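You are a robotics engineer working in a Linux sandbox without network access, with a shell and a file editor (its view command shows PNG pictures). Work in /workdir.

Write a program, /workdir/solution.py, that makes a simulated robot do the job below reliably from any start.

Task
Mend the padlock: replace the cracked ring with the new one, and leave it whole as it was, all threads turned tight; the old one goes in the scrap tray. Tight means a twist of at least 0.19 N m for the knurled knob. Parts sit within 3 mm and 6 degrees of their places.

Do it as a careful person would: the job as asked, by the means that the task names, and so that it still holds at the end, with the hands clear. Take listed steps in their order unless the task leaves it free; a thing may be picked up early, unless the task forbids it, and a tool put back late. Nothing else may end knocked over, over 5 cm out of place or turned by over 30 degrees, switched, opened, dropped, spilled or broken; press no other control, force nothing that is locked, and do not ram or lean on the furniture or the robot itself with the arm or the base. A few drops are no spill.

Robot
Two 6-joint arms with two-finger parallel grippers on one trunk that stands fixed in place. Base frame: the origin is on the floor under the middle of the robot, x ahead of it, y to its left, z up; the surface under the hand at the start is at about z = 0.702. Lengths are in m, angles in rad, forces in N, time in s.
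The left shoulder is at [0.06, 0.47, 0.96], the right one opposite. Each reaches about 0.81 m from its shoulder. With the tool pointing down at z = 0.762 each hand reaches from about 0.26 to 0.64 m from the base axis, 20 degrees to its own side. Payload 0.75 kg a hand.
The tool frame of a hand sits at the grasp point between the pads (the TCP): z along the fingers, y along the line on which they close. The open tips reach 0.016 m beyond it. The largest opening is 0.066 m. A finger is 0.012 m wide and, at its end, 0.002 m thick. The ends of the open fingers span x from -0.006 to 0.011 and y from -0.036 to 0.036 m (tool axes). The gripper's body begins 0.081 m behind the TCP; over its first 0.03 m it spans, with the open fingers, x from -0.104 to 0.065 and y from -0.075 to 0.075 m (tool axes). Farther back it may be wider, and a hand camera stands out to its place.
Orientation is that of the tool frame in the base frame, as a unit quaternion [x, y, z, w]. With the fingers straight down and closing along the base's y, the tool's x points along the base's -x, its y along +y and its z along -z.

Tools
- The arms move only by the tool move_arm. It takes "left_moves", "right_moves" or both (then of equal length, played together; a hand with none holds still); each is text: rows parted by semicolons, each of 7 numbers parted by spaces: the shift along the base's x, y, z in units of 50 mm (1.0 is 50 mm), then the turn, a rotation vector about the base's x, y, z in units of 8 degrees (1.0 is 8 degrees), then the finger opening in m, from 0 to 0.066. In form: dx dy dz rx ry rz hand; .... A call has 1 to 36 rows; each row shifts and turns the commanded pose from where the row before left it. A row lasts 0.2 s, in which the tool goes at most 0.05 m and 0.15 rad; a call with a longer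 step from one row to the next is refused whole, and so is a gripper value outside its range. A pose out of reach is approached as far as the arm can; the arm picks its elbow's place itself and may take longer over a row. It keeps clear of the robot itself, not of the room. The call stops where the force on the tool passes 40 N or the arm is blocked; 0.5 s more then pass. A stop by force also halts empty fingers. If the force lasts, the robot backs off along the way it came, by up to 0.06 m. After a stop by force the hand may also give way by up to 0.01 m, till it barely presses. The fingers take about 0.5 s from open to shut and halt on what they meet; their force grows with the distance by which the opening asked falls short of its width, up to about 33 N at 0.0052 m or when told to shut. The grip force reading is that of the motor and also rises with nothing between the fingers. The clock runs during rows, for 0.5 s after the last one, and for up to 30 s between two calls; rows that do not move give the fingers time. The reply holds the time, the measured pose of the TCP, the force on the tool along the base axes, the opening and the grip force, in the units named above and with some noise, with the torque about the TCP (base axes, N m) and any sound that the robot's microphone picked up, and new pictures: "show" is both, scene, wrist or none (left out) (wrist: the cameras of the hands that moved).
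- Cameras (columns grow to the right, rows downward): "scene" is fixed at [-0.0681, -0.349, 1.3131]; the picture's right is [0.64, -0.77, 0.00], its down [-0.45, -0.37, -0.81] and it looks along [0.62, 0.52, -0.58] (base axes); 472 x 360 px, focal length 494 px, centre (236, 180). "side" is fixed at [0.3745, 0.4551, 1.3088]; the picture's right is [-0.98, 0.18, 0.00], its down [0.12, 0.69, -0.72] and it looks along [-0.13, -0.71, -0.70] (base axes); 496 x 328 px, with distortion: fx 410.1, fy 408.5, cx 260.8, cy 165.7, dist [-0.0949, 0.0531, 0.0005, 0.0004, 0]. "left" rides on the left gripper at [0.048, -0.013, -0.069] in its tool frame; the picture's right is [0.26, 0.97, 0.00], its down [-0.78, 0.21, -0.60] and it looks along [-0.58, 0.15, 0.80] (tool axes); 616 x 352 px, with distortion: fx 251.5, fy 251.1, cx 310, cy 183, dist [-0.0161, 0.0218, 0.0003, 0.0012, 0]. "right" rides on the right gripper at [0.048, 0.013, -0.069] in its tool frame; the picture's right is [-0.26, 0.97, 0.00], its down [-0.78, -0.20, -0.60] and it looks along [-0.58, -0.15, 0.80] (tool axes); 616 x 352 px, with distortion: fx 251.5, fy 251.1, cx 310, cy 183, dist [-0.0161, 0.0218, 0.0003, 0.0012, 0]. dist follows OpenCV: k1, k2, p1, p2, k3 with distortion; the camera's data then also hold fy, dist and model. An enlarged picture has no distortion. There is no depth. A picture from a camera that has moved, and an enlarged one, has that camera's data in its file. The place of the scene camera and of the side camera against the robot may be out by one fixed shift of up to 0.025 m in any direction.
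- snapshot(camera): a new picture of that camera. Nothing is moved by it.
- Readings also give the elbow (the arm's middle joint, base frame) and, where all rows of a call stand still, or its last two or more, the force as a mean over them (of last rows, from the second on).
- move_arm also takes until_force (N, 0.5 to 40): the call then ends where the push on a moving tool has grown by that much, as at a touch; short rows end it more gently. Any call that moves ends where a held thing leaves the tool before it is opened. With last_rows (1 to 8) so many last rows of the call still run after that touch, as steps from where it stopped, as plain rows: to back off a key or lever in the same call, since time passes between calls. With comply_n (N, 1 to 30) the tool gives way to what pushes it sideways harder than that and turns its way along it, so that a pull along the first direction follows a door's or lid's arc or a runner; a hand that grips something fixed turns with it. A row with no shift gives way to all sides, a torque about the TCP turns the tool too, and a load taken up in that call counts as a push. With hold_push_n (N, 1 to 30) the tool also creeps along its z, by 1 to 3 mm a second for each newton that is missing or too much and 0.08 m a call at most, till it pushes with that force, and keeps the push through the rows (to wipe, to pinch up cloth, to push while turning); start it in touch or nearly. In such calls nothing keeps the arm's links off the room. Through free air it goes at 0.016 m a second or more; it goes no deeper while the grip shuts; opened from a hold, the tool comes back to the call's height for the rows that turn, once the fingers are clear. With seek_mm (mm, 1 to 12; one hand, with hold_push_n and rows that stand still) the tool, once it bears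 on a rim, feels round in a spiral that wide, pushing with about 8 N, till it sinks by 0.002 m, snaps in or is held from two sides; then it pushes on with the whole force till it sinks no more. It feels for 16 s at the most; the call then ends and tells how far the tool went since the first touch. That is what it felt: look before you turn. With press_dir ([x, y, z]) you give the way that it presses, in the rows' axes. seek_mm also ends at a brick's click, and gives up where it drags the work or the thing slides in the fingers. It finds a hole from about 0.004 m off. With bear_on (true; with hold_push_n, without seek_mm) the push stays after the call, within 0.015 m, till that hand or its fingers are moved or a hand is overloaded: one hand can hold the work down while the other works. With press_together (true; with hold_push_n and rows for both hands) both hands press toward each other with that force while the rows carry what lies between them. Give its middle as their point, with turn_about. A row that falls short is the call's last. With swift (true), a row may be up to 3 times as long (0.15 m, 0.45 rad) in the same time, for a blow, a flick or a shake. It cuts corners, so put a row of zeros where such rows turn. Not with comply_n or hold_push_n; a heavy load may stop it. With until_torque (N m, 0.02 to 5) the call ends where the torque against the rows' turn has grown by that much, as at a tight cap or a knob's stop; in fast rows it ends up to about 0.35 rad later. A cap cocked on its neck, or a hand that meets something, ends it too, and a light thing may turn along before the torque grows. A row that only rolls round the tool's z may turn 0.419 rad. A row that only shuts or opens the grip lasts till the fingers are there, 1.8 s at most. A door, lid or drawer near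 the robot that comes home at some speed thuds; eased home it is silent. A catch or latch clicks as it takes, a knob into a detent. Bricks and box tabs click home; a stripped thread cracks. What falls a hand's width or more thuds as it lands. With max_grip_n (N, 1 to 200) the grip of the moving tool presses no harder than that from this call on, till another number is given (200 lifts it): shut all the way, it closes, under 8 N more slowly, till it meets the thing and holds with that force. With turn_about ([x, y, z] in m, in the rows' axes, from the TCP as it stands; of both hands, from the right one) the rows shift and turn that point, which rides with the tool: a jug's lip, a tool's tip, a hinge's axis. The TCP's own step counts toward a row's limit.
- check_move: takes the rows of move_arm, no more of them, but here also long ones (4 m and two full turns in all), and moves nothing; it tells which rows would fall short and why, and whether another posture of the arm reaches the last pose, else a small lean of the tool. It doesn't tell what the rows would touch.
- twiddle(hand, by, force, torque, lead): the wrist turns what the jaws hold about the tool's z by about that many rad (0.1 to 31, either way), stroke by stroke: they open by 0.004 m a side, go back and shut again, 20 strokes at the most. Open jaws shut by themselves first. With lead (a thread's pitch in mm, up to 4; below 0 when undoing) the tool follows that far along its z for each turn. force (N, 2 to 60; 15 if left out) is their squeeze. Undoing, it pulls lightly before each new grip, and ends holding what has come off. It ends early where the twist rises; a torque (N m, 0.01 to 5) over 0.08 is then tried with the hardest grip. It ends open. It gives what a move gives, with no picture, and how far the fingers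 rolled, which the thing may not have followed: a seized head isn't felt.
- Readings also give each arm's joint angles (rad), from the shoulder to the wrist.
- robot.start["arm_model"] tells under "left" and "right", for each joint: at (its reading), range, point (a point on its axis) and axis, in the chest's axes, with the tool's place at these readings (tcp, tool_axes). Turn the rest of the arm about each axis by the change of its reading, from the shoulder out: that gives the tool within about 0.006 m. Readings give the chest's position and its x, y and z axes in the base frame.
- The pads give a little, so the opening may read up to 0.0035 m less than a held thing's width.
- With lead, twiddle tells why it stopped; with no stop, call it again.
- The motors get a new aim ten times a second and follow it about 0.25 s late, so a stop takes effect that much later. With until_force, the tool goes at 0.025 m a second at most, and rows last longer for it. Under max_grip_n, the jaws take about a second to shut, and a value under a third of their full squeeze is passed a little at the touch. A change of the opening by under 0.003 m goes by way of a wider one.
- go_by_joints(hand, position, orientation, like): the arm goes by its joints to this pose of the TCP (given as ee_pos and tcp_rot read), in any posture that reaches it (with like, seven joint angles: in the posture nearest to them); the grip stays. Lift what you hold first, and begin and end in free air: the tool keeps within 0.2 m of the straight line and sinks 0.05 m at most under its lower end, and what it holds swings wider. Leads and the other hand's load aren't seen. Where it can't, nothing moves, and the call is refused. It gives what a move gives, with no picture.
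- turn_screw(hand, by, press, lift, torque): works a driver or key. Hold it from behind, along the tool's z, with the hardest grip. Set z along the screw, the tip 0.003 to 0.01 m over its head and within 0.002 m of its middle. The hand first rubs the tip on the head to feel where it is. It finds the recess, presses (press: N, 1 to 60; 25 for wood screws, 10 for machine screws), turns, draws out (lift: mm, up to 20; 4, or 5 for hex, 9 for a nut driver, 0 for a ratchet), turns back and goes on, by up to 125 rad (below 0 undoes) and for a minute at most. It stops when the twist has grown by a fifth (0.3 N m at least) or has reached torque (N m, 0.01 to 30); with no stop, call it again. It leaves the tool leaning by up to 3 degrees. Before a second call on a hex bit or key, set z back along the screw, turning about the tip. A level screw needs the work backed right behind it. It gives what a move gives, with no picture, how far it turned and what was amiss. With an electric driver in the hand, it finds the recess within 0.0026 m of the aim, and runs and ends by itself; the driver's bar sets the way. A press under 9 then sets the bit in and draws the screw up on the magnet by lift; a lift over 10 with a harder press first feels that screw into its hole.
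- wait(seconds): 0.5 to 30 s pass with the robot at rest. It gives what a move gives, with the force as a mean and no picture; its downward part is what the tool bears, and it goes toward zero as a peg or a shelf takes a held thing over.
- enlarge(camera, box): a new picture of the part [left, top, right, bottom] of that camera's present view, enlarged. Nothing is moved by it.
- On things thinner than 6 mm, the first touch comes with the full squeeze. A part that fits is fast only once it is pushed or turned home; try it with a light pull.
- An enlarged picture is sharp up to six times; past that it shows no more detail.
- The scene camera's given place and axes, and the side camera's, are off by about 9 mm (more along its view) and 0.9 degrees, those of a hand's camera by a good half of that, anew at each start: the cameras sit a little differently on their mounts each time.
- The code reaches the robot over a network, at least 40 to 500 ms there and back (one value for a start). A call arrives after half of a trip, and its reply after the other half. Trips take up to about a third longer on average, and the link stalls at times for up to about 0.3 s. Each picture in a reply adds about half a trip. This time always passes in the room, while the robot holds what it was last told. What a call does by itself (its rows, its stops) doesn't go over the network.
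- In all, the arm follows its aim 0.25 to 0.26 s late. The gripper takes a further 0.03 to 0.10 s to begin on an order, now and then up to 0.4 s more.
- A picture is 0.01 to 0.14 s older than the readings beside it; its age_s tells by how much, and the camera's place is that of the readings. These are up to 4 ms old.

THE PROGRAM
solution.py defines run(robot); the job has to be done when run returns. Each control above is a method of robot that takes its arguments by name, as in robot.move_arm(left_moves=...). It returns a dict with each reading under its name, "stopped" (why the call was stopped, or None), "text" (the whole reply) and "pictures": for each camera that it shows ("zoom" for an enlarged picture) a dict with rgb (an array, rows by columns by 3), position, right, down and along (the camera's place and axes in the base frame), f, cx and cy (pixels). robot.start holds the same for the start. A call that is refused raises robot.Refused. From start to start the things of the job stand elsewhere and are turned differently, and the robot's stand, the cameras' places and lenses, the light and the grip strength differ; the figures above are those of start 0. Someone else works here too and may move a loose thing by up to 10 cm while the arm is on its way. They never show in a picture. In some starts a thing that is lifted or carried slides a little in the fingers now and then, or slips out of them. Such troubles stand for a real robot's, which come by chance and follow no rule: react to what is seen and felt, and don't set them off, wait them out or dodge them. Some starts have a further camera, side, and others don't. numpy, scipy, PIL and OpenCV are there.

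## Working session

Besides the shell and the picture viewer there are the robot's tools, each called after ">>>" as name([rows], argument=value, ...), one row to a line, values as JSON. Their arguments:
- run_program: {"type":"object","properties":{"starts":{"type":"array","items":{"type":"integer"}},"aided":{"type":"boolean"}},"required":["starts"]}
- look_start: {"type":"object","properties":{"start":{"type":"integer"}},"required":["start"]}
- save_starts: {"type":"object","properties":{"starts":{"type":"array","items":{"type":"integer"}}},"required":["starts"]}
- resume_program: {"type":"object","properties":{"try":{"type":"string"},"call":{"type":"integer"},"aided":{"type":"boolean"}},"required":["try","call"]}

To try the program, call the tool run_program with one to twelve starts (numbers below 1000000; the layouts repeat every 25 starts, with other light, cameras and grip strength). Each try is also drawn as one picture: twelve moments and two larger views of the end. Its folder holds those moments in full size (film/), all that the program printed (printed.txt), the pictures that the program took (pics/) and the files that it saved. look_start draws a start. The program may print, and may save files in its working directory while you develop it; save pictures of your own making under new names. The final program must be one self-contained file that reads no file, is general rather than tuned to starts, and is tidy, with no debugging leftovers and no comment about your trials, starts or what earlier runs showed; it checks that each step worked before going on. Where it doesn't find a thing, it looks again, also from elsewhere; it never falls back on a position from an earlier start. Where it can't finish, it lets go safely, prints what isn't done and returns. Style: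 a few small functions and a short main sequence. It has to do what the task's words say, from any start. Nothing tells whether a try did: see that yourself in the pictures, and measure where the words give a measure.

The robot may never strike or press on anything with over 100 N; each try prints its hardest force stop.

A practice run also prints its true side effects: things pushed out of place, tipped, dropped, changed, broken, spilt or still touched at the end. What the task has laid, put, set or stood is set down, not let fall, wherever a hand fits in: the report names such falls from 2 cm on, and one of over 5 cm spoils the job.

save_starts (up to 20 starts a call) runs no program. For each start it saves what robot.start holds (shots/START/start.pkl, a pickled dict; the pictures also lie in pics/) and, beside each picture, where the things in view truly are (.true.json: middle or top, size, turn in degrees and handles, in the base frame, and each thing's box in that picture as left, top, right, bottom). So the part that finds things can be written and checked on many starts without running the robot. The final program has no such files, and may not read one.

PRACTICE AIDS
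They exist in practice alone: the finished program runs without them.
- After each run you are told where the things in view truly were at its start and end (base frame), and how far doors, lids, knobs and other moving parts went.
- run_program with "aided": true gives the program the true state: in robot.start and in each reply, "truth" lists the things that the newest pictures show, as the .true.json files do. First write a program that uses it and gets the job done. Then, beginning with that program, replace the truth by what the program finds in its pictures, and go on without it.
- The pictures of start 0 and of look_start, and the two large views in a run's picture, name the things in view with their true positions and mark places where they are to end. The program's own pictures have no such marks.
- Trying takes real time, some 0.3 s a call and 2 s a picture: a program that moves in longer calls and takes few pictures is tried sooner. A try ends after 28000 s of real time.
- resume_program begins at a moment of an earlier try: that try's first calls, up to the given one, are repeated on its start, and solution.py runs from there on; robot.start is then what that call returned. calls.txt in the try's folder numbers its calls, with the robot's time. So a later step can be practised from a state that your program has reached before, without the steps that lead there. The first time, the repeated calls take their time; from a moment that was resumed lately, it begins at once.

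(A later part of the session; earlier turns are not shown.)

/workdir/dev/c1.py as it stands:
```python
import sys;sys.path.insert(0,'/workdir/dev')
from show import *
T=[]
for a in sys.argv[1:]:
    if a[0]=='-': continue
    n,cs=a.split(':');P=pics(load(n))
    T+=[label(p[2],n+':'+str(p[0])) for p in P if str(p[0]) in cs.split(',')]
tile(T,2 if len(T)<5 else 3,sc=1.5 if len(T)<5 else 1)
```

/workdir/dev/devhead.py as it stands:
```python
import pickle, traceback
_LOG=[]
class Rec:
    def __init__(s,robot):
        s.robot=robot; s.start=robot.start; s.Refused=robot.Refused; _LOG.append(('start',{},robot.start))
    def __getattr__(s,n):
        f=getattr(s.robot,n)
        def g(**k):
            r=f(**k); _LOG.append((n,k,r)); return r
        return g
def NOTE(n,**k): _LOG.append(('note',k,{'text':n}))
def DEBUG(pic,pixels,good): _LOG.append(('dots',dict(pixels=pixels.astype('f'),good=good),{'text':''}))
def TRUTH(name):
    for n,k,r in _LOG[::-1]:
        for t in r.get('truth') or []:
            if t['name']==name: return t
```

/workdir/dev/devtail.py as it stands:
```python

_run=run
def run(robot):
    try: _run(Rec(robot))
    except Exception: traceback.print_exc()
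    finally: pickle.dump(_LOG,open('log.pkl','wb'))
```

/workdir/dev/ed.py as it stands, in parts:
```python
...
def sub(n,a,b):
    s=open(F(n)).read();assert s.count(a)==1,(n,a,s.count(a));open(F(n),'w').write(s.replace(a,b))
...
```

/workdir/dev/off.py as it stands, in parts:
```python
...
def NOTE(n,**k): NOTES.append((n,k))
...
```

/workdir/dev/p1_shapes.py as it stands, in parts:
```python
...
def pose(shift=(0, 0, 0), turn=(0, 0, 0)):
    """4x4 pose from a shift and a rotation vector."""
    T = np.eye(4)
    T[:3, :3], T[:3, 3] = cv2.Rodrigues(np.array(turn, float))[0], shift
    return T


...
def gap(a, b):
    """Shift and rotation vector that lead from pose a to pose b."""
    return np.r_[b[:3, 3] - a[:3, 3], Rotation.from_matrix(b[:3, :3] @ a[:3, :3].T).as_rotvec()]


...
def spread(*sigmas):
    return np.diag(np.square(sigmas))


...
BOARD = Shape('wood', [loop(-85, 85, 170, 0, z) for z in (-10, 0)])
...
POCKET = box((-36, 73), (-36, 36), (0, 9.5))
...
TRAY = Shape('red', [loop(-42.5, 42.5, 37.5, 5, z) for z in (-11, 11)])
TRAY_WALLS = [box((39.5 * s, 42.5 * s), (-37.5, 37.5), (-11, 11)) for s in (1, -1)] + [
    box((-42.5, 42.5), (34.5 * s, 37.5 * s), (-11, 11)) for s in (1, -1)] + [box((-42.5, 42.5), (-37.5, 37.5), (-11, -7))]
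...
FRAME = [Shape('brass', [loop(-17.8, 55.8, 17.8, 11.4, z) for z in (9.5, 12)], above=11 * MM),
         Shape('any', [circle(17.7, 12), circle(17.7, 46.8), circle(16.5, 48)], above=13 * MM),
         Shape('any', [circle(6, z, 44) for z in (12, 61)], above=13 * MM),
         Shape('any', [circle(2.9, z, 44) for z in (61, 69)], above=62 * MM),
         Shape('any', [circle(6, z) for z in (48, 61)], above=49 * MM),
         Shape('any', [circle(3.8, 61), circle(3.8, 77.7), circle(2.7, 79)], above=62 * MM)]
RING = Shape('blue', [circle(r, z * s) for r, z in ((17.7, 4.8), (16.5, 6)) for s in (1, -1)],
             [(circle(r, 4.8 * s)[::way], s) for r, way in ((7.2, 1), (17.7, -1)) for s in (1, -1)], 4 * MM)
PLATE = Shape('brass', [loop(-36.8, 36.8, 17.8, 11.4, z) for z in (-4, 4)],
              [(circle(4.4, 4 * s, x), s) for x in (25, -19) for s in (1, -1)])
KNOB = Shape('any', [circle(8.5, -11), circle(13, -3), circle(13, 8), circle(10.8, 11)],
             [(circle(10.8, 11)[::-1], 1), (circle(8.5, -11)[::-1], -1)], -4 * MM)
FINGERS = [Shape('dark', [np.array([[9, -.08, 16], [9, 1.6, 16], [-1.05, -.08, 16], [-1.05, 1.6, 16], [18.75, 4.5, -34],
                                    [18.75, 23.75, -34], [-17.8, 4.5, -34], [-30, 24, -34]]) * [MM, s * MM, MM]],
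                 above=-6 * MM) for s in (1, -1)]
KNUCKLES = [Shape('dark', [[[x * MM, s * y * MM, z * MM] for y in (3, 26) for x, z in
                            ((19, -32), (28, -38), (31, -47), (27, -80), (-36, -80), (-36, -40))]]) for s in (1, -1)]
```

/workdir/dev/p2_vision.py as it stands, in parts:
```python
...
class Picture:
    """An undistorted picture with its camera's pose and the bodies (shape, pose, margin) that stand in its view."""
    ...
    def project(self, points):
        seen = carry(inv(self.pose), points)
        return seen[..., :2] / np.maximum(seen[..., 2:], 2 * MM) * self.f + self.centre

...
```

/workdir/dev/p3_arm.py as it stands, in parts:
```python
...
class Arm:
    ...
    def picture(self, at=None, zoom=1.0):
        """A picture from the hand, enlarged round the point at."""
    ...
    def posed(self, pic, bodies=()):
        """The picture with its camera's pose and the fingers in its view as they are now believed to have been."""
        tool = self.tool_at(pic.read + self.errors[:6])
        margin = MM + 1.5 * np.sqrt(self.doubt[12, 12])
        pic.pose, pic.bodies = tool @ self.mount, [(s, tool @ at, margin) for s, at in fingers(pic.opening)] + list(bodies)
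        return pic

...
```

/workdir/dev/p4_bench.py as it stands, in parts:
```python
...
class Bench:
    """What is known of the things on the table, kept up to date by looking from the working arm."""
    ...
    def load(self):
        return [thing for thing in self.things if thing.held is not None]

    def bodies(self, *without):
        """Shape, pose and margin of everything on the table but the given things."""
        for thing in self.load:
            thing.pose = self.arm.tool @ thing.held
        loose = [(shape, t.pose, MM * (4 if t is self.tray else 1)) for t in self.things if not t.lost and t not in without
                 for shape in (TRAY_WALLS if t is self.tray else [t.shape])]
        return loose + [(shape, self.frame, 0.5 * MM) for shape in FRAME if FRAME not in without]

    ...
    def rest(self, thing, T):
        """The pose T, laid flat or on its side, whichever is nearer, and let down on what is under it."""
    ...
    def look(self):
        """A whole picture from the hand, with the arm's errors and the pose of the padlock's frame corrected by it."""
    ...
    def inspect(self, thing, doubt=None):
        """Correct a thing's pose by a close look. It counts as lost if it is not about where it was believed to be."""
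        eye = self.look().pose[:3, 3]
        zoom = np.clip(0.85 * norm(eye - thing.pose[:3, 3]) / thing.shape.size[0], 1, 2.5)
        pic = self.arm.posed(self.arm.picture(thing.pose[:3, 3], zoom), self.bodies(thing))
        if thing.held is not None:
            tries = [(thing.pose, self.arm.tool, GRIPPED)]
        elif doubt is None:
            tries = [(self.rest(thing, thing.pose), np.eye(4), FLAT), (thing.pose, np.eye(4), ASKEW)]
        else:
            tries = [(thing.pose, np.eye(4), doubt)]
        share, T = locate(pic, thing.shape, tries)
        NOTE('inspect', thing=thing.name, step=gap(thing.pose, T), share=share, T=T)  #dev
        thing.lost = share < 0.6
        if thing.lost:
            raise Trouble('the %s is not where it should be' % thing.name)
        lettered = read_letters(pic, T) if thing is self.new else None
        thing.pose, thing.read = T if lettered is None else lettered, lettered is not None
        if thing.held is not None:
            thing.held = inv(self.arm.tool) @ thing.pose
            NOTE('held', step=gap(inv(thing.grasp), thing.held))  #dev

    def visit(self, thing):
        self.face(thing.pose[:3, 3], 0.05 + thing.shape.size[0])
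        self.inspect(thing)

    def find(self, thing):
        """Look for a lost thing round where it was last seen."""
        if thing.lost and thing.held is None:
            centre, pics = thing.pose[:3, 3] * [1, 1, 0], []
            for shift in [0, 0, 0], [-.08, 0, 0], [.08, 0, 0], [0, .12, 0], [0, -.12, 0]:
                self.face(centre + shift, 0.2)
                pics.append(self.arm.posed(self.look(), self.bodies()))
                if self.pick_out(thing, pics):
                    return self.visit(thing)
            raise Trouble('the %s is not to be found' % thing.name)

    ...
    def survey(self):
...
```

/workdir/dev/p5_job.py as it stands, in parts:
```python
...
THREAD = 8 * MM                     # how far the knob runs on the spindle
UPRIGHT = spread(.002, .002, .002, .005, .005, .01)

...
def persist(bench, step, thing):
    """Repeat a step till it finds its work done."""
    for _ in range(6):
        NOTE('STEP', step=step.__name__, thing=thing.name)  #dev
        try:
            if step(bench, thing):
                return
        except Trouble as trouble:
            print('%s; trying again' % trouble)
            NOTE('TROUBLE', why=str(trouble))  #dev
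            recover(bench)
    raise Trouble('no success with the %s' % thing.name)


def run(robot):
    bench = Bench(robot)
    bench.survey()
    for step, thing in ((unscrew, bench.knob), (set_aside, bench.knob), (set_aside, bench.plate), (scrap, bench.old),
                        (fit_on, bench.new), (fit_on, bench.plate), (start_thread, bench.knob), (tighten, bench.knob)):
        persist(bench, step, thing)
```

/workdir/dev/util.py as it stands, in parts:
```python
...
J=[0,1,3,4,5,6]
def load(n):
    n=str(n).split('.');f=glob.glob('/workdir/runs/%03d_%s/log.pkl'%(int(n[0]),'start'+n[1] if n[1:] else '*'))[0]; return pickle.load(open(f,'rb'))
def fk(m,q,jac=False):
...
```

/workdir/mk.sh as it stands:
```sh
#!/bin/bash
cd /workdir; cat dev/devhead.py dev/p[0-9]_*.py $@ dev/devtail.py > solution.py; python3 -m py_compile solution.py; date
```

View /workdir/v/a.png

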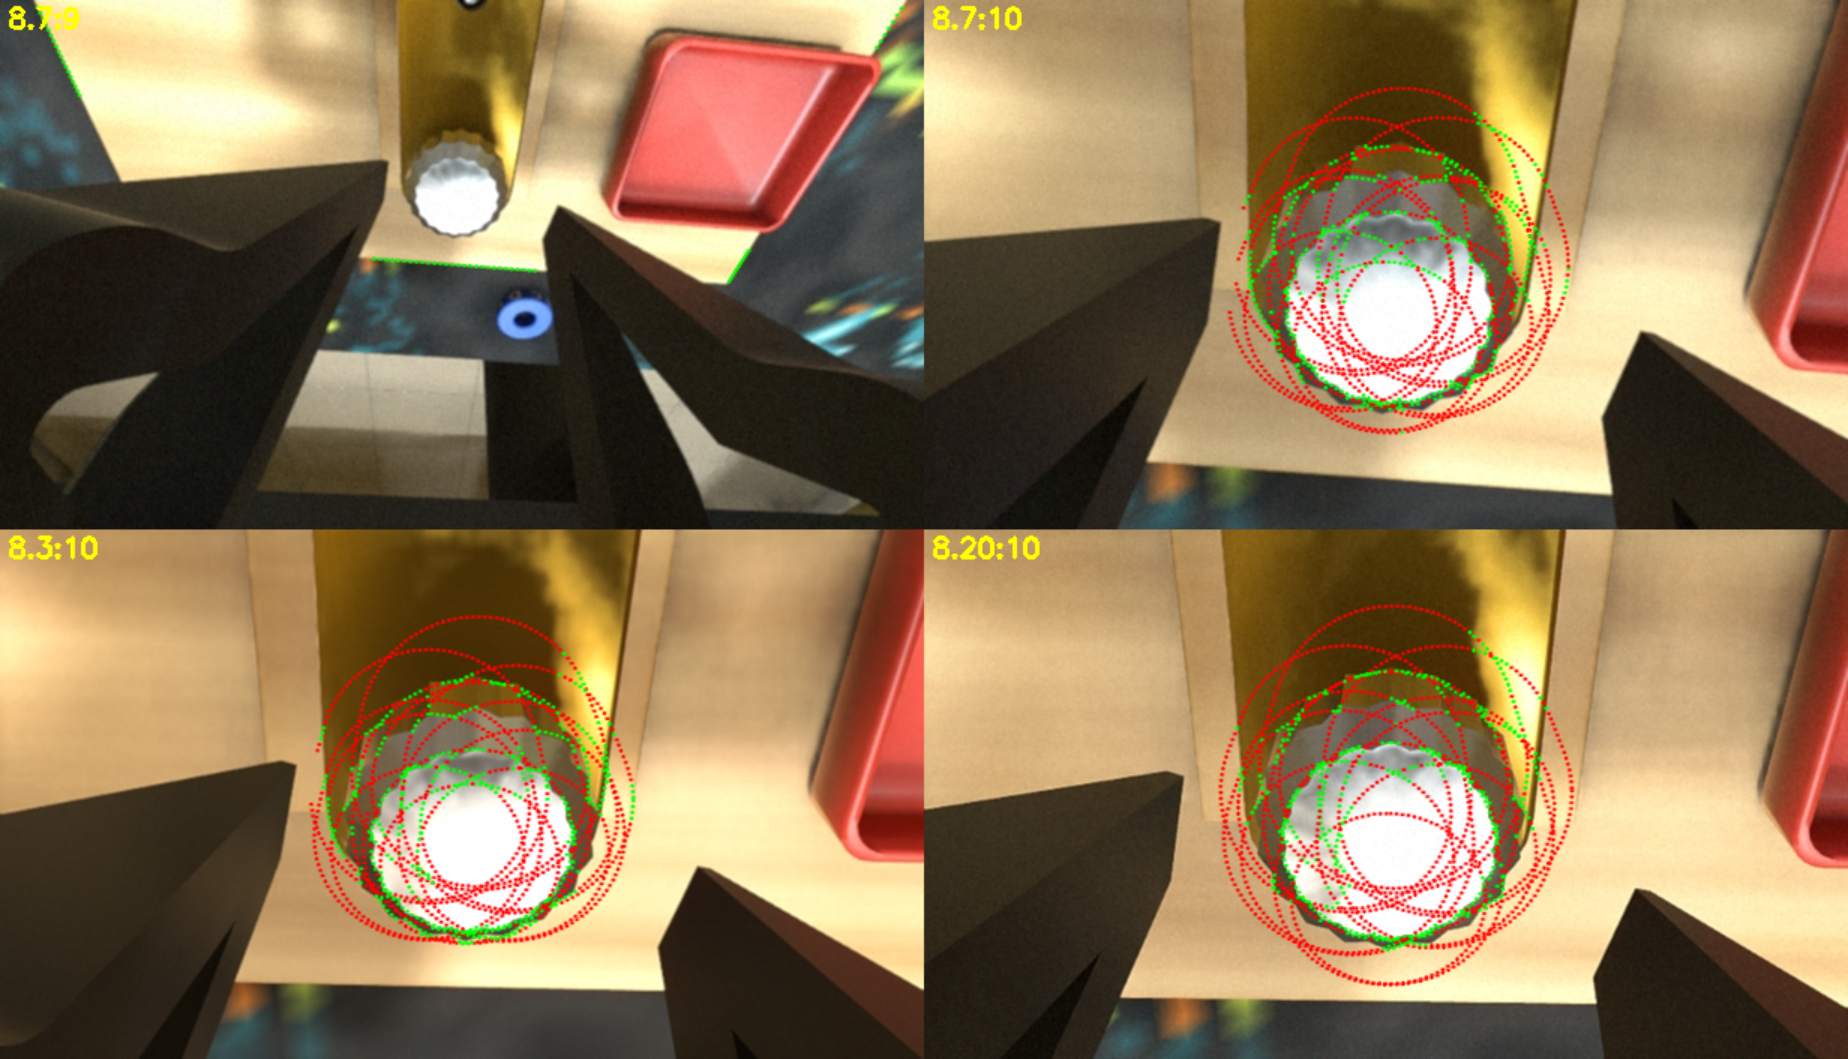

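```bash
cd /workdir && python dev/log.py 8.2 0 120 -q | grep -v follow | cut -c1-230
```

```text
3   # learn step=[-1.4  3.9 -2.3][-0.4 -0.2  0.2] share=0.9423
3   # learn step=[ 9.6 13.4 -3.7][1.1 1.5 2.8] share=0.8365
7   # match thing=scrap tray score=0.6123 T=[-84.6 -19.3  11. ] yaw 7.5 tilt 0.0
7   # learn step=[ 0.2 -0.3  0.3][ 0.  0. -0.] share=0.9615
7   # learn step=[-1.3 -4.1 -0.7][-0.2 -0.   0.1] share=0.964
7   # learn step=[1.9 0.7 0.3][-0.1 -0.6 -0. ] share=0.964
7   # learn step=[-2.2  0.6  0.9][-0.1 -0.6  0. ] share=0.9326
7   # learn step=[ 1.2 -0.8 -0. ][-0.3 -0.2 -0.1] share=0.9429
7   # learn step=[ 0.8 -1.4 -0.4][-0.1  0.2  0.1] share=0.9664
7   # match thing=scrap tray score=0.6232 T=[-84.6 -16.9  11. ] yaw 7.5 tilt 0.0
7   # match thing=new ring score=0.6269 T=[-6.4 71.6  6. ] yaw 0.0 tilt 0.0
7   # STEP step=unscrew thing=knob
9   # learn step=[-0.   0.7  0.6][0.1 0.1 0. ] share=0.9541
9   # frame T=[0. 0. 0.] yaw 0.0 tilt 0.0 share=0
10   # inspect thing=knob step=[-0.5 -0.9  0.2][ 0.  -0.4 -0. ] share=0.6143 T=[-0.5 -0.9 80.2] yaw -0.0 tilt 0.4
19   # learn step=[-0.1 -0.5  0.1][-0.1  0.1  0.1] share=0.9432
19   # frame T=[0. 0. 0.] yaw 0.0 tilt 0.0 share=0
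20   # inspect thing=knob step=[ 0.3 -0.2 -0. ][ 0.1 -0.2  0.1] share=0.6007 T=[-0.2 -1.1 81.2] yaw 0.0 tilt 0.5
24   # learn step=[-0.1  0.3  0.1][0.  0.1 0.1] share=0.9425
24   # frame T=[0. 0. 0.] yaw 0.0 tilt 0.0 share=0
25   # inspect thing=knob step=[-0.3 -0.4  0.1][-0.  -0.2 -0. ] share=0.6142 T=[-0.4 -1.5 82.4] yaw -0.0 tilt 0.8
29   # learn step=[ 0.1 -0.1 -0.2][-0.  0. -0.] share=0.9485
29   # frame T=[0. 0. 0.] yaw 0.0 tilt 0.0 share=0
30   # inspect thing=knob step=[ 0.3 -0.1  0.1][-0.1 -0.2  0. ] share=0.6314 T=[-0.1 -1.7 83.5] yaw 0.0 tilt 1.0
33   # learn step=[ 0.1 -0.2  0.2][-0. -0.  0.] share=0.9479
33   # frame T=[0. 0. 0.] yaw 0.0 tilt 0.0 share=0
34   # inspect thing=knob step=[-0.1 -0.   0.1][-0.1 -0.2  0. ] share=0.6241 T=[-0.2 -1.7 84.7] yaw 0.0 tilt 1.2
37   # learn step=[ 0.   0.5 -0. ][ 0.1  0.  -0. ] share=0.9479
37   # frame T=[0. 0. 0.] yaw 0.0 tilt 0.0 share=0
38   # inspect thing=knob step=[0.2 0.  0.4][-0.1 -0.2  0. ] share=0.6245 T=[ 0.  -1.7 86.1] yaw 0.0 tilt 1.4
40   # pull step=[-0.8  0.4  0.3][0.2 0.1 0.4]
41   # pull step=[-1.2  1.7  0.9][0.6 0.4 0.2]
44   # learn step=[-0.2 -0.2 -0.1][-0.  0.  0.] share=0.9479
44   # frame T=[0. 0. 0.] yaw 0.0 tilt 0.0 share=0
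45   # inspect thing=knob step=[-0.5 -0.1 -0.2][ 0.2 -0.1 -0. ] share=0.6436 T=[-0.4 -1.7 86.9] yaw 0.0 tilt 1.6
49   # pull step=[-0.3  0.8  0.7][0.3 0.2 0.3]
50   # pull step=[-0.6  1.9  1.4][0.4 0.5 0. ]
53   # learn step=[-0.2  0.2 -0.1][0. 0. 0.] share=0.9505
53   # frame T=[0. 0. 0.] yaw 0.0 tilt 0.0 share=0
54   # inspect thing=knob step=[-0.1 -0.1 -0.4][-0.1 -0.  -0.1] share=0.6556 T=[-0.5 -1.8 87.5] yaw -0.0 tilt 1.6
58   # pull step=[-0.5  0.1  3.4][0.1 0.2 0.2]
59   # pull step=[-0.2 -0.2  5.8][0.  0.1 0.1]
61   # STEP step=set_aside thing=knob
62   # set down T=[ 10.  -80.   11.2] yaw -106.7 tilt 1.5 tool=[  9.9 -80.   20.4] yaw -180.0 tilt 180.0
67   # lowered miss=[-1.   1.8 -1.7][0.1 0.2 0.1]
70   # learn step=[-1.5 -0.3 -0.1][ 0.1  0.  -0.2] share=0.9537
70   # frame T=[ 0.3 -0.3 -0. ] yaw 0.1 tilt 0.0 share=0.6857
71   # inspect thing=knob step=[ 1.2  1.1 -1. ][-0.3  1.4  0.5] share=0.7 T=[ 12.3 -80.7  10.9] yaw -106.3 tilt 2.6
71   # STEP step=set_aside thing=knob
71   # STEP step=set_aside thing=end plate
73   # learn step=[-0.1 -0.4  0.2][ 0.1 -0.1 -0.1] share=0.9691
73   # frame T=[-0.1 -0.6 -0. ] yaw 0.1 tilt 0.0 share=0.619
74   # inspect thing=end plate step=[ 0.5 -1.   0.3][ 0.  -0.2 -0.6] share=0.9058 T=[19.5 -1.  65.3] yaw -0.6 tilt 0.2
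74   # pick T=[19.5 -1.  65.3] yaw -0.6 tilt 0.2 tool=[22.9 -1.1 79.3] yaw 179.4 tilt 179.8
78 move_arm 131.0 l [0.4478, 0.1509, 0.8281] F [-1.1, 0.9, 0.1] M [0.01, -0.05, 0.03] g 0.0 25.6 j3 1.35 j6 0.73 stopped in row 8 (left hand): the held thing left the tool; the commanded pose is now the measured one ['stopped in r
78   # TROUBLE why=stopped in row 8 (left hand): the held thing left the tool; the commanded pose is now the measured one
81   # STEP step=set_aside thing=end plate
83   # learn step=[ 0.3  0.3 -0.4][0.  0.  0.2] share=0.9612
83   # frame T=[ 0.1 -0.2 -0. ] yaw 0.6 tilt 0.0 share=0.625
83   # match thing=end plate score=0.3637 T=[ 53.4 -11.1   4. ] yaw -52.5 tilt 0.0
85   # learn step=[ 0.2 -0.9  0.6][ 0.  -0.1 -0.2] share=0.9141
85   # frame T=[ 0.1 -0.2 -0. ] yaw 0.6 tilt 0.0 share=0.5714
85   # match thing=end plate score=0.39 T=[ 53.4 -11.1   4. ] yaw -52.5 tilt 0.0
87   # learn step=[-0.7  0.4  0. ][ 0.   0.1 -0. ] share=0.9357
87   # frame T=[ 0.1 -0.2 -0. ] yaw 0.6 tilt 0.0 share=0.4528
87   # match thing=end plate score=0.3722 T=[ 53.4 -11.1   4. ] yaw -52.5 tilt 0.0
89   # learn step=[-0.5 -0.2  0. ][ 0.   0.  -0.1] share=0.9612
89   # frame T=[ 0.1 -0.2 -0. ] yaw 0.6 tilt 0.0 share=0
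89   # match thing=end plate score=0.3796 T=[ 53.4 -11.1   4. ] yaw -52.5 tilt 0.0
91   # learn step=[ 1.   0.3 -0.2][ 0.  -0.1  0. ] share=0.9128
91   # frame T=[ 0.2 -0.4 -0. ] yaw 0.2 tilt 0.0 share=0.6618
91   # match thing=end plate score=0.3234 T=[-77.9   6.7   4. ] yaw 7.5 tilt 0.0
91   # TROUBLE why=the end plate is not to be found
94   # STEP step=set_aside thing=end plate
96   # learn step=[-0.2 -0.1  0.1][-0.  0. -0.] share=0.963
96   # frame T=[ 0.2 -0.4 -0. ] yaw 0.2 tilt 0.0 share=0.5538
96   # match thing=end plate score=0.3522 T=[ 53.4 -13.4   4. ] yaw -52.5 tilt 0.0
98   # learn step=[ 0.4 -0.   0.1][ 0. -0.  0.] share=0.9124
98   # frame T=[ 0.2 -0.1 -0. ] yaw 0.1 tilt 0.0 share=0.6508
98   # match thing=end plate score=0.3762 T=[ 53.4 -13.4   4. ] yaw -52.5 tilt 0.0
100   # learn step=[-0.9 -0.4  0.1][-0.   0.1  0. ] share=0.9308
100   # frame T=[ 0.2 -0.1 -0. ] yaw 0.1 tilt 0.0 share=0.4444
100   # match thing=end plate score=0.3557 T=[ 53.4 -11.1   4. ] yaw -52.5 tilt 0.0
102   # learn step=[0.1 0.1 0.3][ 0.  -0.1 -0.1] share=0.9615
102   # frame T=[ 0.2 -0.1 -0. ] yaw 0.1 tilt 0.0 share=0
102   # match thing=end plate score=0.3682 T=[ 53.4 -11.1   4. ] yaw -52.5 tilt 0.0
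104   # learn step=[ 0.1  0.1 -0.3][-0.   0.   0.1] share=0.9396
104   # frame T=[ 0.4 -0.3 -0. ] yaw 0.2 tilt 0.0 share=0.6522
104   # match thing=end plate score=0.3238 T=[-77.9   6.7   4. ] yaw 7.5 tilt 0.0
104   # TROUBLE why=the end plate is not to be found
107   # STEP step=set_aside thing=end plate
109   # learn step=[-0.1 -0.  -0.3][-0.   0.   0.1] share=0.963
109   # frame T=[ 0.3 -0.1 -0. ] yaw 0.6 tilt 0.0 share=0.6406
109   # match thing=end plate score=0.3585 T=[ 53.4 -13.4   4. ] yaw -52.5 tilt 0.0
111   # learn step=[0.2 0.  0.1][-0. -0. -0.] share=0.9104
111   # frame T=[ 0.3 -0.1 -0. ] yaw 0.6 tilt 0.0 share=0.5781
111   # match thing=end plate score=0.3844 T=[ 55.7 -13.4   4. ] yaw -52.5 tilt 0.0
113   # learn step=[-0.5 -0.2  0.3][ 0.   0.  -0.1] share=0.8786
113   # frame T=[ 0.3 -0.1 -0. ] yaw 0.6 tilt 0.0 share=0.4528
113   # match thing=end plate score=0.3626 T=[ 53.4 -11.1   4. ] yaw -52.5 tilt 0.0
115   # learn step=[-0.1 -0.4  0.1][-0.  0.  0.] share=0.9606
115   # frame T=[ 0.3 -0.1 -0. ] yaw 0.6 tilt 0.0 share=0
115   # match thing=end plate score=0.3742 T=[ 53.4 -11.1   4. ] yaw -52.5 tilt 0.0
117   # learn step=[ 0.9  0.4 -0.3][ 0.  -0.1 -0. ] share=0.9195
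117   # frame T=[ 0.3 -0.1 -0. ] yaw 0.6 tilt 0.0 share=0.5797
117   # match thing=end plate score=0.3234 T=[-77.9   6.7   4. ] yaw 7.5 tilt 0.0
117   # TROUBLE why=the end plate is not to be found
120   # STEP step=set_aside thing=end plate
```

```bash
cd /workdir && python dev/log.py 8.2 71 84 -m -t | cut -c1-260; python dev/c1.py 8.2:60,70,71,74,83,85 -n; cat runs/008_start2/calls.txt | sed -n 74,82p | cut -c1-400; ls runs/008_start2 runs/008_start2/film
```

```text
71      T new [0.418, 0.221, 0.718] -9.0/0 | plate [0.443, 0.149, 0.777] -91.0/0 | knob [0.436, 0.07, 0.723] 17.0/0 | cracked [0.424, 0.15, 0.766] -90.0/0 | frame [0.443, 0.15, 0.751] -90.0/0
71   # inspect thing=knob step=[ 1.2  1.1 -1. ][-0.3  1.4  0.5] share=0.7 T=[ 12.3 -80.7  10.9] yaw -106.3 tilt 2.6
71   # STEP step=set_aside thing=knob
71   # STEP step=set_aside thing=end plate
72 move_arm 123.9 l [0.4476, 0.1523, 0.8298] F [3.7, -2.8, -0.9] M [0.03, 0.01, 0.03] g 0.0494 0.1 j3 1.35 j6 0.73  
72   # follow miss=[-0.1  0.5 -2.7][0.3 0.4 0.2] err=[-0.9  9.2 -7.1  0.7  7.3  1.8] sag=[ -0.8 -22.3 -13.2  -0.1   1.4  -5.6]
73      T new [0.418, 0.221, 0.718] -9.0/0 | plate [0.443, 0.149, 0.777] -91.0/0 | knob [0.436, 0.07, 0.723] 17.0/0 | cracked [0.424, 0.15, 0.766] -90.0/0 | frame [0.443, 0.15, 0.751] -90.0/0
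73   # learn step=[-0.1 -0.4  0.2][ 0.1 -0.1 -0.1] share=0.9691
73   # frame T=[-0.1 -0.6 -0. ] yaw 0.1 tilt 0.0 share=0.619
74      T new [0.418, 0.221, 0.718] -9.0/0 | plate [0.443, 0.149, 0.777] -91.0/0 | knob [0.436, 0.07, 0.723] 17.0/0 | cracked [0.424, 0.15, 0.766] -90.0/0 | frame [0.443, 0.15, 0.751] -90.0/0
74   # inspect thing=end plate step=[ 0.5 -1.   0.3][ 0.  -0.2 -0.6] share=0.9058 T=[19.5 -1.  65.3] yaw -0.6 tilt 0.2
74   # pick T=[19.5 -1.  65.3] yaw -0.6 tilt 0.2 tool=[22.9 -1.1 79.3] yaw 179.4 tilt 179.8
74   # settle miss=[  0.   -1.2 -32.1][ 0.4  0.2 -0.5]
75 move_arm 126.0 l [0.4482, 0.1524, 0.7981] F [-0.2, -0.5, 1.0] M [0.0, 0.03, 0.06] g 0.0494 0.0 j3 1.36 j6 0.73  
75   # follow miss=[-0.5 -1.3 -0.4][-0.1 -0.  -0. ] err=[ 2.2  1.2 -0.8  1.6 -1.7  1.1] sag=[ -0.2 -21.6 -13.7   0.1   1.3  -5.4]
75   # settle miss=[-0.5 -1.3 -0.4][-0.1 -0.  -0. ]
75   # settle miss=[-0.5 -1.3 -8.4][-0.1 -0.  -0. ]
76 move_arm 127.0 l [0.4483, 0.1515, 0.7903] F [-0.1, -0.6, 1.1] M [0.0, 0.05, 0.06] g 0.0494 0.1 j3 1.37 j6 0.73  
76   # follow miss=[-0.6 -0.4 -0.6][0.1 0.2 0.1] err=[ 1.   2.8 -3.1  1.5  4.2  1.1] sag=[  0.1 -19.9 -15.5   0.1   1.7  -5.4]
76   # settle miss=[-0.6 -0.4 -0.6][0.1 0.2 0.1]
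77 move_arm 128.0 l [0.448, 0.1516, 0.7897] F [0.72, 0.12, 3.06] M [0.02, 0.07, 0.06] g 0.0356 33.1 j3 1.37 j6 0.73  
78 move_arm 131.0 l [0.4478, 0.1509, 0.8281] F [-1.1, 0.9, 0.1] M [0.01, -0.05, 0.03] g 0.0 25.6 j3 1.35 j6 0.73 stopped in row 8 (left hand): the held thing left the tool; the commanded pose is now the measured one ['stopped in row 8 (left hand): the held thi
78   # TROUBLE why=stopped in row 8 (left hand): the held thing left the tool; the commanded pose is now the measured one
79 move_arm 132.1 l [0.4477, 0.1511, 0.8281] F [-0.94, 0.99, 0.0] M [-0.02, -0.04, 0.03] g 0.006 0.0 j3 1.35 j6 0.73  
80 move_arm 133.9 l [0.4471, 0.1515, 0.8746] F [-0.4, 0.4, -1.8] M [0.0, -0.01, 0.0] g 0.006 0.1 j3 1.29 j6 0.73  
80   # follow miss=[ 0.6 -0.3  3.5][-0.1 -0.1  0. ] err=[-0.2 -3.5 -6.1 -0.   7.2 -0.1] sag=[  0.1 -19.9 -15.5   0.1   1.7  -5.4]
81 go_by_joints 134.7 l [0.4473, 0.1513, 0.8749] F [-0.5, 1.0, 0.3] M [0.05, 0.04, 0.01] g 0.006 0.0 j3 1.29 j6 0.73  
81   # STEP step=set_aside thing=end plate
82 move_arm 138.2 l [0.4329, 0.1887, 0.9117] F [3.0, -1.2, 0.4] M [0.01, -0.1, 0.0] g 0.0656 0.1 j3 1.43 j6 -0.61  
82   # follow miss=[ 0.9  0.9 -1.2][-0.3 -0.1  0.1] err=[-3.8 -1.3  6.4  2.8 -9.8 -3. ] sag=[ -1.  -20.7 -11.7   0.1   0.7  -6. ]
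83      T new [0.418, 0.221, 0.718] -9.0/0 | plate [0.443, 0.15, 0.777] -89.0/0 | knob [0.436, 0.07, 0.723] 17.0/0 | cracked [0.424, 0.15, 0.766] -90.0/0 | frame [0.443, 0.15, 0.751] -90.0/0
83   # learn step=[ 0.3  0.3 -0.4][0.  0.  0.2] share=0.9612
83   # frame T=[ 0.1 -0.2 -0. ] yaw 0.6 tilt 0.0 share=0.625
83   # match thing=end plate score=0.3637 T=[ 53.4 -11.1   4. ] yaw -52.5 tilt 0.0
84 move_arm 141.7 l [0.3368, 0.1801, 0.9136] F [2.7, -2.3, 0.1] M [0.04, -0.01, 0.01] g 0.0656 0.2 j3 1.76 j6 0.07  
84   # follow miss=[-0.4  0.2 -3.5][0.3 0.3 0.3] err=[ 0.1  7.6  1.5  0.6 -2.   5.5] sag=[ -1.  -16.1 -10.8   0.1   0.5  -4.9]
74 124.2 s enlarge
75 126.0 s move_arm
76 127.0 s move_arm
77 128.0 s move_arm
78 131.0 s move_arm
79 132.1 s move_arm
80 133.9 s move_arm
81 134.7 s go_by_joints
82 138.2 s move_arm
runs/008_start2:
calls.txt
film
film.png
log.pkl
pics
printed.txt
solution.py

runs/008_start2/film:
00_0s.png
01_27s.png
02_46s.png
03_62s.png
04_85s.png
05_105s.png
06_126s.png
07_151s.png
08_181s.png
09_205s.png
10_245s.png
11_282s.png
```

View /workdir/v/a.png

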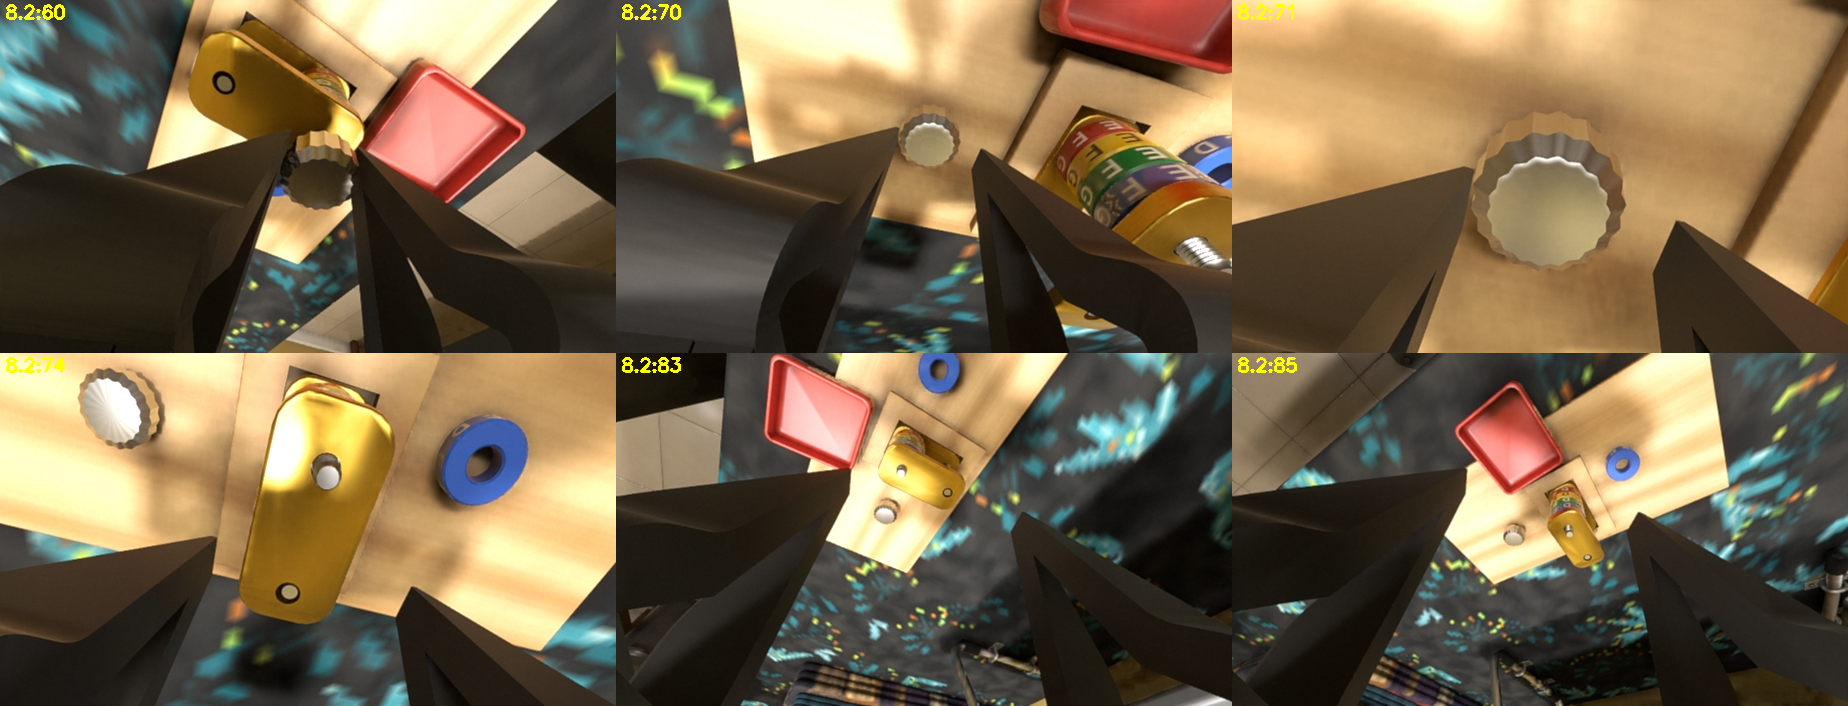

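```bash
cd /workdir && cat > dev/x1.py <<'E'
def run(robot):
    L=pickle.load(open('/workdir/runs/008_start2/log.pkl','rb'))
    print(robot.start.keys())
    pic=Picture(L[0][2]['pictures']['scene']);u=pic.project(np.array([.44,.15,.78]));W,H=pic.size;z=4
    for i in range(9):
        r=robot.move_arm(left_moves='0 0 .08 0 0 0 0; 0 0 0 0 0 0 0; 0 0 0 0 0 0 0')
        print(r['left_ee_pos'],r['left_mean force'],r['left_opening'],r['stopped'])
        r=robot.enlarge(camera='scene',box=[int(u[0]-W/2/z),int(u[1]-H/2/z),int(u[0]+W/2/z),int(u[1]+H/2/z)])
        print('    ',[(t['name'],t['centre'],t['yaw'],t['tilt']) for t in r['truth'] if t['name'] in ('end plate','padlock frame')])
E
./mk.sh dev/x1.py
```

```text
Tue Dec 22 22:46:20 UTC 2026
```

>>> resume_program(try="008_start2", call=77, aided=true)

```text
start 2: the program ran to its end; ended at 140 s after 18 calls; force stops 0; side effects: pl plate is still touched; picture: runs/009_start2/film.png
truly, at the start (base frame, m): letter ring middle [0.425, 0.15, 0.73], turned -90.0 degrees; letter ring middle [0.425, 0.15, 0.742], turned -90.0 degrees; letter ring middle [0.425, 0.15, 0.754], turned -90.0 degrees; new ring middle [0.419, 0.221, 0.718], turned -9.0 degrees; end plate middle [0.444, 0.15, 0.777], turned -90.0 degrees; knurled knob middle [0.425, 0.15, 0.792], turned -90.0 degrees; cracked ring middle [0.425, 0.15, 0.766], turned -90.0 degrees; scrap top [0.341, 0.132, 0.716], turned -176.0 degrees; scrap tray middle [0.341, 0.132, 0.723], turned -176.0 degrees; padlock frame middle [0.444, 0.15, 0.751], turned -90.0 degrees; mending board middle [0.425, 0.15, 0.711], turned -90.0 degrees
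truly, at the end (base frame, m): letter ring middle [0.422, 0.151, 0.731], turned -90.0 degrees; letter ring middle [0.422, 0.152, 0.743], turned -90.0 degrees; letter ring middle [0.421, 0.152, 0.755], turned -90.0 degrees; new ring middle [0.418, 0.221, 0.718], turned -9.0 degrees; end plate middle [0.438, 0.154, 0.793], turned -91.0 degrees; knurled knob middle [0.436, 0.07, 0.723], turned 17.0 degrees; cracked ring middle [0.42, 0.153, 0.767], turned -90.0 degrees; scrap top [0.34, 0.132, 0.716], turned -176.0 degrees; padlock frame middle [0.44, 0.152, 0.754], turned -90.0 degrees; mending board middle [0.424, 0.15, 0.711], turned -90.0 degrees; scrap tray middle [0.34, 0.132, 0.723], turned -176.0 degrees; short screwdriver middle [0.815, 0.146, 0.951], turned 78.0 degrees; studded bracket middle [0.816, 0.06, 0.956], turned -87.0 degrees; striped rag middle [0.82, 0.27, 0.956], its own corners [[0.787, 0.452, 0.942], [0.748, 0.144, 0.942], [0.916, 0.157, 0.942], [0.934, 0.344, 0.942]], 60% lying open; large screwdriver middle [0.791, 0.015, 0.955], turned 96.0 degrees
dict_keys(['stopped', 'text', 'time', 'left_ee_pos', 'left_tcp_rot', 'left_force', 'left_mean force', 'left_wrist_torque', 'left_opening', 'left_grip_force', 'left_joint angles', 'left_elbow', 'right_ee_pos', 'right_tcp_rot', 'right_force', 'right_mean force', 'right_wrist_torque', 'right_opening', 'right_grip_force', 'right_joint angles', 'right_elbow', "left joints allow a turn about the tool's z of", 'chest position', 'chest axes', 'truth', 'pictures', 'arm_model'])
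[0.4477, 0.1517, 0.7897] [1.45, -0.65, 2.2] 0.0356 None
     [('end plate', [0.443, 0.15, 0.777], -91.0, 0), ('padlock frame', [0.443, 0.15, 0.751], -90.0, 0)]
[0.4465, 0.1528, 0.79] [2.05, -1.08, 0.11] 0.0356 None
     [('end plate', [0.442, 0.151, 0.777], -91.0, 1), ('padlock frame', [0.442, 0.15, 0.751], -90.0, 0)]
[0.4463, 0.1531, 0.7904] [3.25, -1.32, -1.78] 0.0356 None
     [('end plate', [0.441, 0.151, 0.777], -91.0, 1), ('padlock frame', [0.442, 0.151, 0.752], -90.0, 0)]
[0.4454, 0.1539, 0.7916] [3.72, -1.56, -2.56] 0.0356 None
     [('end plate', [0.441, 0.152, 0.779], -91.0, 1), ('padlock frame', [0.442, 0.151, 0.752], -90.0, 2)]
[0.4442, 0.1548, 0.7932] [3.02, -0.86, -2.72] 0.0356 None
     [('end plate', [0.44, 0.153, 0.78], -91.0, 1), ('padlock frame', [0.441, 0.152, 0.753], -90.0, 3)]
[0.4432, 0.1553, 0.7948] [2.01, -0.84, -3.34] 0.0356 None
     [('end plate', [0.438, 0.154, 0.782], -91.0, 2), ('padlock frame', [0.44, 0.152, 0.754], -90.0, 4)]
[0.4428, 0.1558, 0.7988] [1.92, -0.79, -3.72] 0.0356 None
     [('end plate', [0.438, 0.154, 0.786], -91.0, 2), ('padlock frame', [0.44, 0.152, 0.754], -90.0, 5)]
[0.4427, 0.1559, 0.8017] [1.72, -0.54, -3.71] 0.0356 None
     [('end plate', [0.438, 0.154, 0.789], -91.0, 2), ('padlock frame', [0.44, 0.152, 0.754], -90.0, 4)]
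[0.4425, 0.1558, 0.8062] [1.36, -0.54, -4.12] 0.0356 None
     [('end plate', [0.438, 0.154, 0.793], -91.0, 2), ('padlock frame', [0.44, 0.152, 0.754], -90.0, 4)]
```

```bash
cd /workdir; python dev/show.py 9.2 2,6,10,14,16,18
```

```text
(no output)
```

View /workdir/v/a.png

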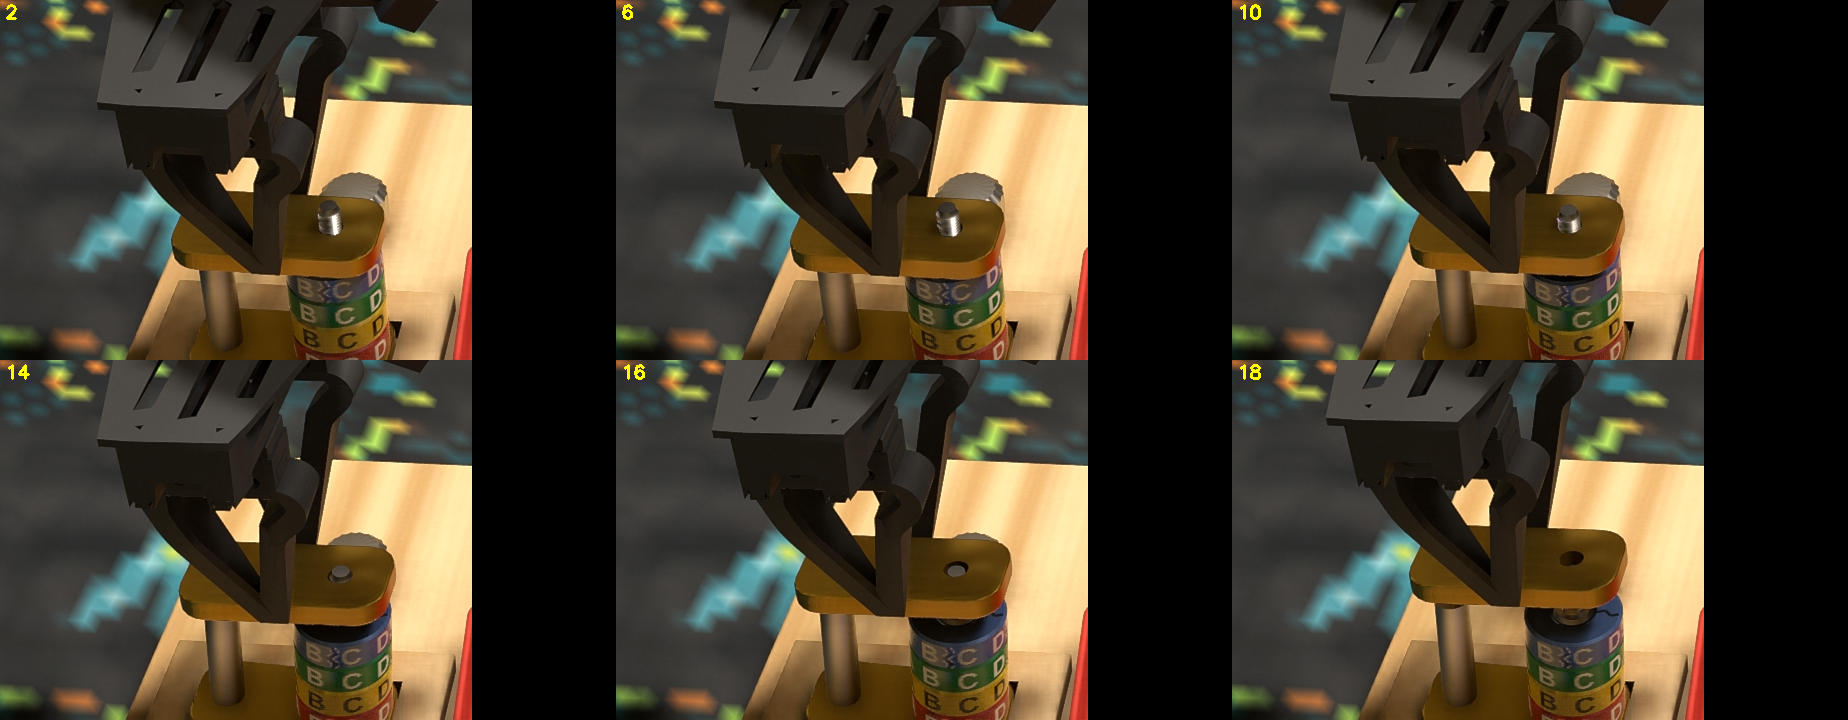

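```bash
cd /workdir && cat dev/ed.py && cat > /tmp/e.py <<'E'
exec(open('dev/ed.py').read())
sub(4,"""        eye = self.look().pose[:3, 3]
        zoom = np.clip(0.85 * norm(eye - thing.pose[:3, 3]) / thing.shape.size[0], 1, 2.5)
        pic = self.arm.posed(self.arm.picture(thing.pose[:3, 3], zoom), self.bodies(thing))
""","""        pic = self.look()
        if thing is not self.knob:
            zoom = np.clip(0.85 * norm(gap(pic.pose, thing.pose)[:3]) / thing.shape.size[0], 1, 2.5)
            pic = self.arm.picture(thing.pose[:3, 3], zoom)
        self.arm.posed(pic, self.bodies(thing))
""")
sub(4,"""            centre, pics = thing.pose[:3, 3] * [1, 1, 0], []
""","""            thing.pose = self.rest(thing, thing.pose)
            try:
                return self.visit(thing)
            except Trouble:
                pass
            centre, pics = thing.pose[:3, 3] * [1, 1, 0], []
""")
sub(5,"UPRIGHT = spread(.002, .002, .002, .005, .005, .01)","UPRIGHT = spread(*[.002] * 3, *[1e-4] * 3)")
sub(5,"NOTE('STEP', step=step.__name__, thing=thing.name)  #dev","NOTE('STEP', step=step.__name__, thing=thing.name); SAVE(bench, step, thing)  #dev")
sub(5,"""    bench = Bench(robot)
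    bench.survey()
    for step, thing in ((unscrew, bench.knob), (set_aside, bench.knob), (set_aside, bench.plate), (scrap, bench.old),
                        (fit_on, bench.new), (fit_on, bench.plate), (start_thread, bench.knob), (tighten, bench.knob)):
""","""    bench = Bench(robot)
    if RESTORE(bench): bench.survey = lambda: 0  #dev
    bench.survey()
    for step, thing in ((unscrew, bench.knob), (set_aside, bench.knob), (set_aside, bench.plate), (scrap, bench.old),
                        (fit_on, bench.new), (fit_on, bench.plate), (start_thread, bench.knob), (tighten, bench.knob)):
        if SKIP(step, thing): continue  #dev
""")
E
python /tmp/e.py
cat >> dev/devhead.py <<'E'
_SKIP=[]
def _plain(d): return {k:v for k,v in d.items() if k not in('robot','lens','reply','shape','grasps','grasp','seat','arms','arm','things','knob','plate','old','new','tray','survey','views')}
def SAVE(b,step,thing):
    import copy
    views=[(T,dict(p.__dict__,bodies=[([x for x in _SHAPES()].index(s),P,m) for s,P,m in p.bodies])) for T,p in getattr(b,'views',[])]
    _LOG.append(('dots0',dict(views=views,**copy.deepcopy(dict(step=(step.__name__,thing.name),bench=_plain(b.__dict__),arm=b.arm.name,arms=[_plain(a.__dict__) for a in b.arms],things=[_plain(t.__dict__) for t in b.things]))),{'text':''}))
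def _SHAPES(): return [BOARD,POCKET,TRAY,RING,PLATE,KNOB]+TRAY_WALLS+FRAME+FINGERS+KNUCKLES
def RESTORE(b):
    if b.robot.start['time']<1: return False
    run,call=open('/workdir/dev/resume.txt').read().split();c=0;S=None
    L=pickle.load(open('/workdir/runs/%s/log.pkl'%run,'rb'));c=L[0][1].get('first',0)
    for n,k,r in L[1:]:
        if n not in('note','dots','dots0'): c+=1
        if n=='dots0' and c==int(call): S=k
    _LOG[0][1]['first']=int(call)
    b.__dict__.update(S['bench']);b.arm=[a for a in b.arms if a.name==S['arm']][0]
    for o,d in zip(b.arms+b.things,S['arms']+S['things']): o.__dict__.update(d)
    b.views=[]
    for T,d in S['views']:
        p=Picture.__new__(Picture);p.__dict__.update(d);p.bodies=[(_SHAPES()[i],P,m) for i,P,m in d['bodies']];b.views.append((T,p))
    _SKIP.append(S['step']);return True
def SKIP(step,thing):
    if _SKIP and _SKIP[0]==(step.__name__,thing.name): _SKIP.clear()
    return bool(_SKIP)
E
sed -i "s/return pickle.load(open(f,'rb'))/return [e for e in pickle.load(open(f,'rb')) if keep or e[0]!='dots0']/; s/^def load(n):/def load(n,keep=False):/" dev/util.py
cat >> dev/off.py <<'E'
def SAVE(*a): pass
def RESTORE(b): return False
def SKIP(*a): return False
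E
python - <<'E'
import pickle
L=pickle.load(open('/workdir/runs/009_start2/log.pkl','rb'));print(L[0][2]['pictures'].keys())
E
cat runs/009_start2/calls.txt | head -3; tail -2 runs/009_start2/calls.txt; ./mk.sh
```

```text
import glob
def F(n): return glob.glob('/workdir/dev/p%d_*.py'%n)[0]
def sub(n,a,b):
    s=open(F(n)).read();assert s.count(a)==1,(n,a,s.count(a));open(F(n),'w').write(s.replace(a,b))
def between(n,a,b,new):
    s=open(F(n)).read();assert s.count(a)==1,(n,a,s.count(a));i=s.index(a);j=s.index(b,i+1) if b else len(s);open(F(n),'w').write(s[:i]+new+s[j:])
dict_keys([])
1 3.2 s go_by_joints
2 4.5 s go_by_joints
3 4.6 s enlarge
94 140.2 s move_arm
95 140.3 s enlarge
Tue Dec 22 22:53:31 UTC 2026
```

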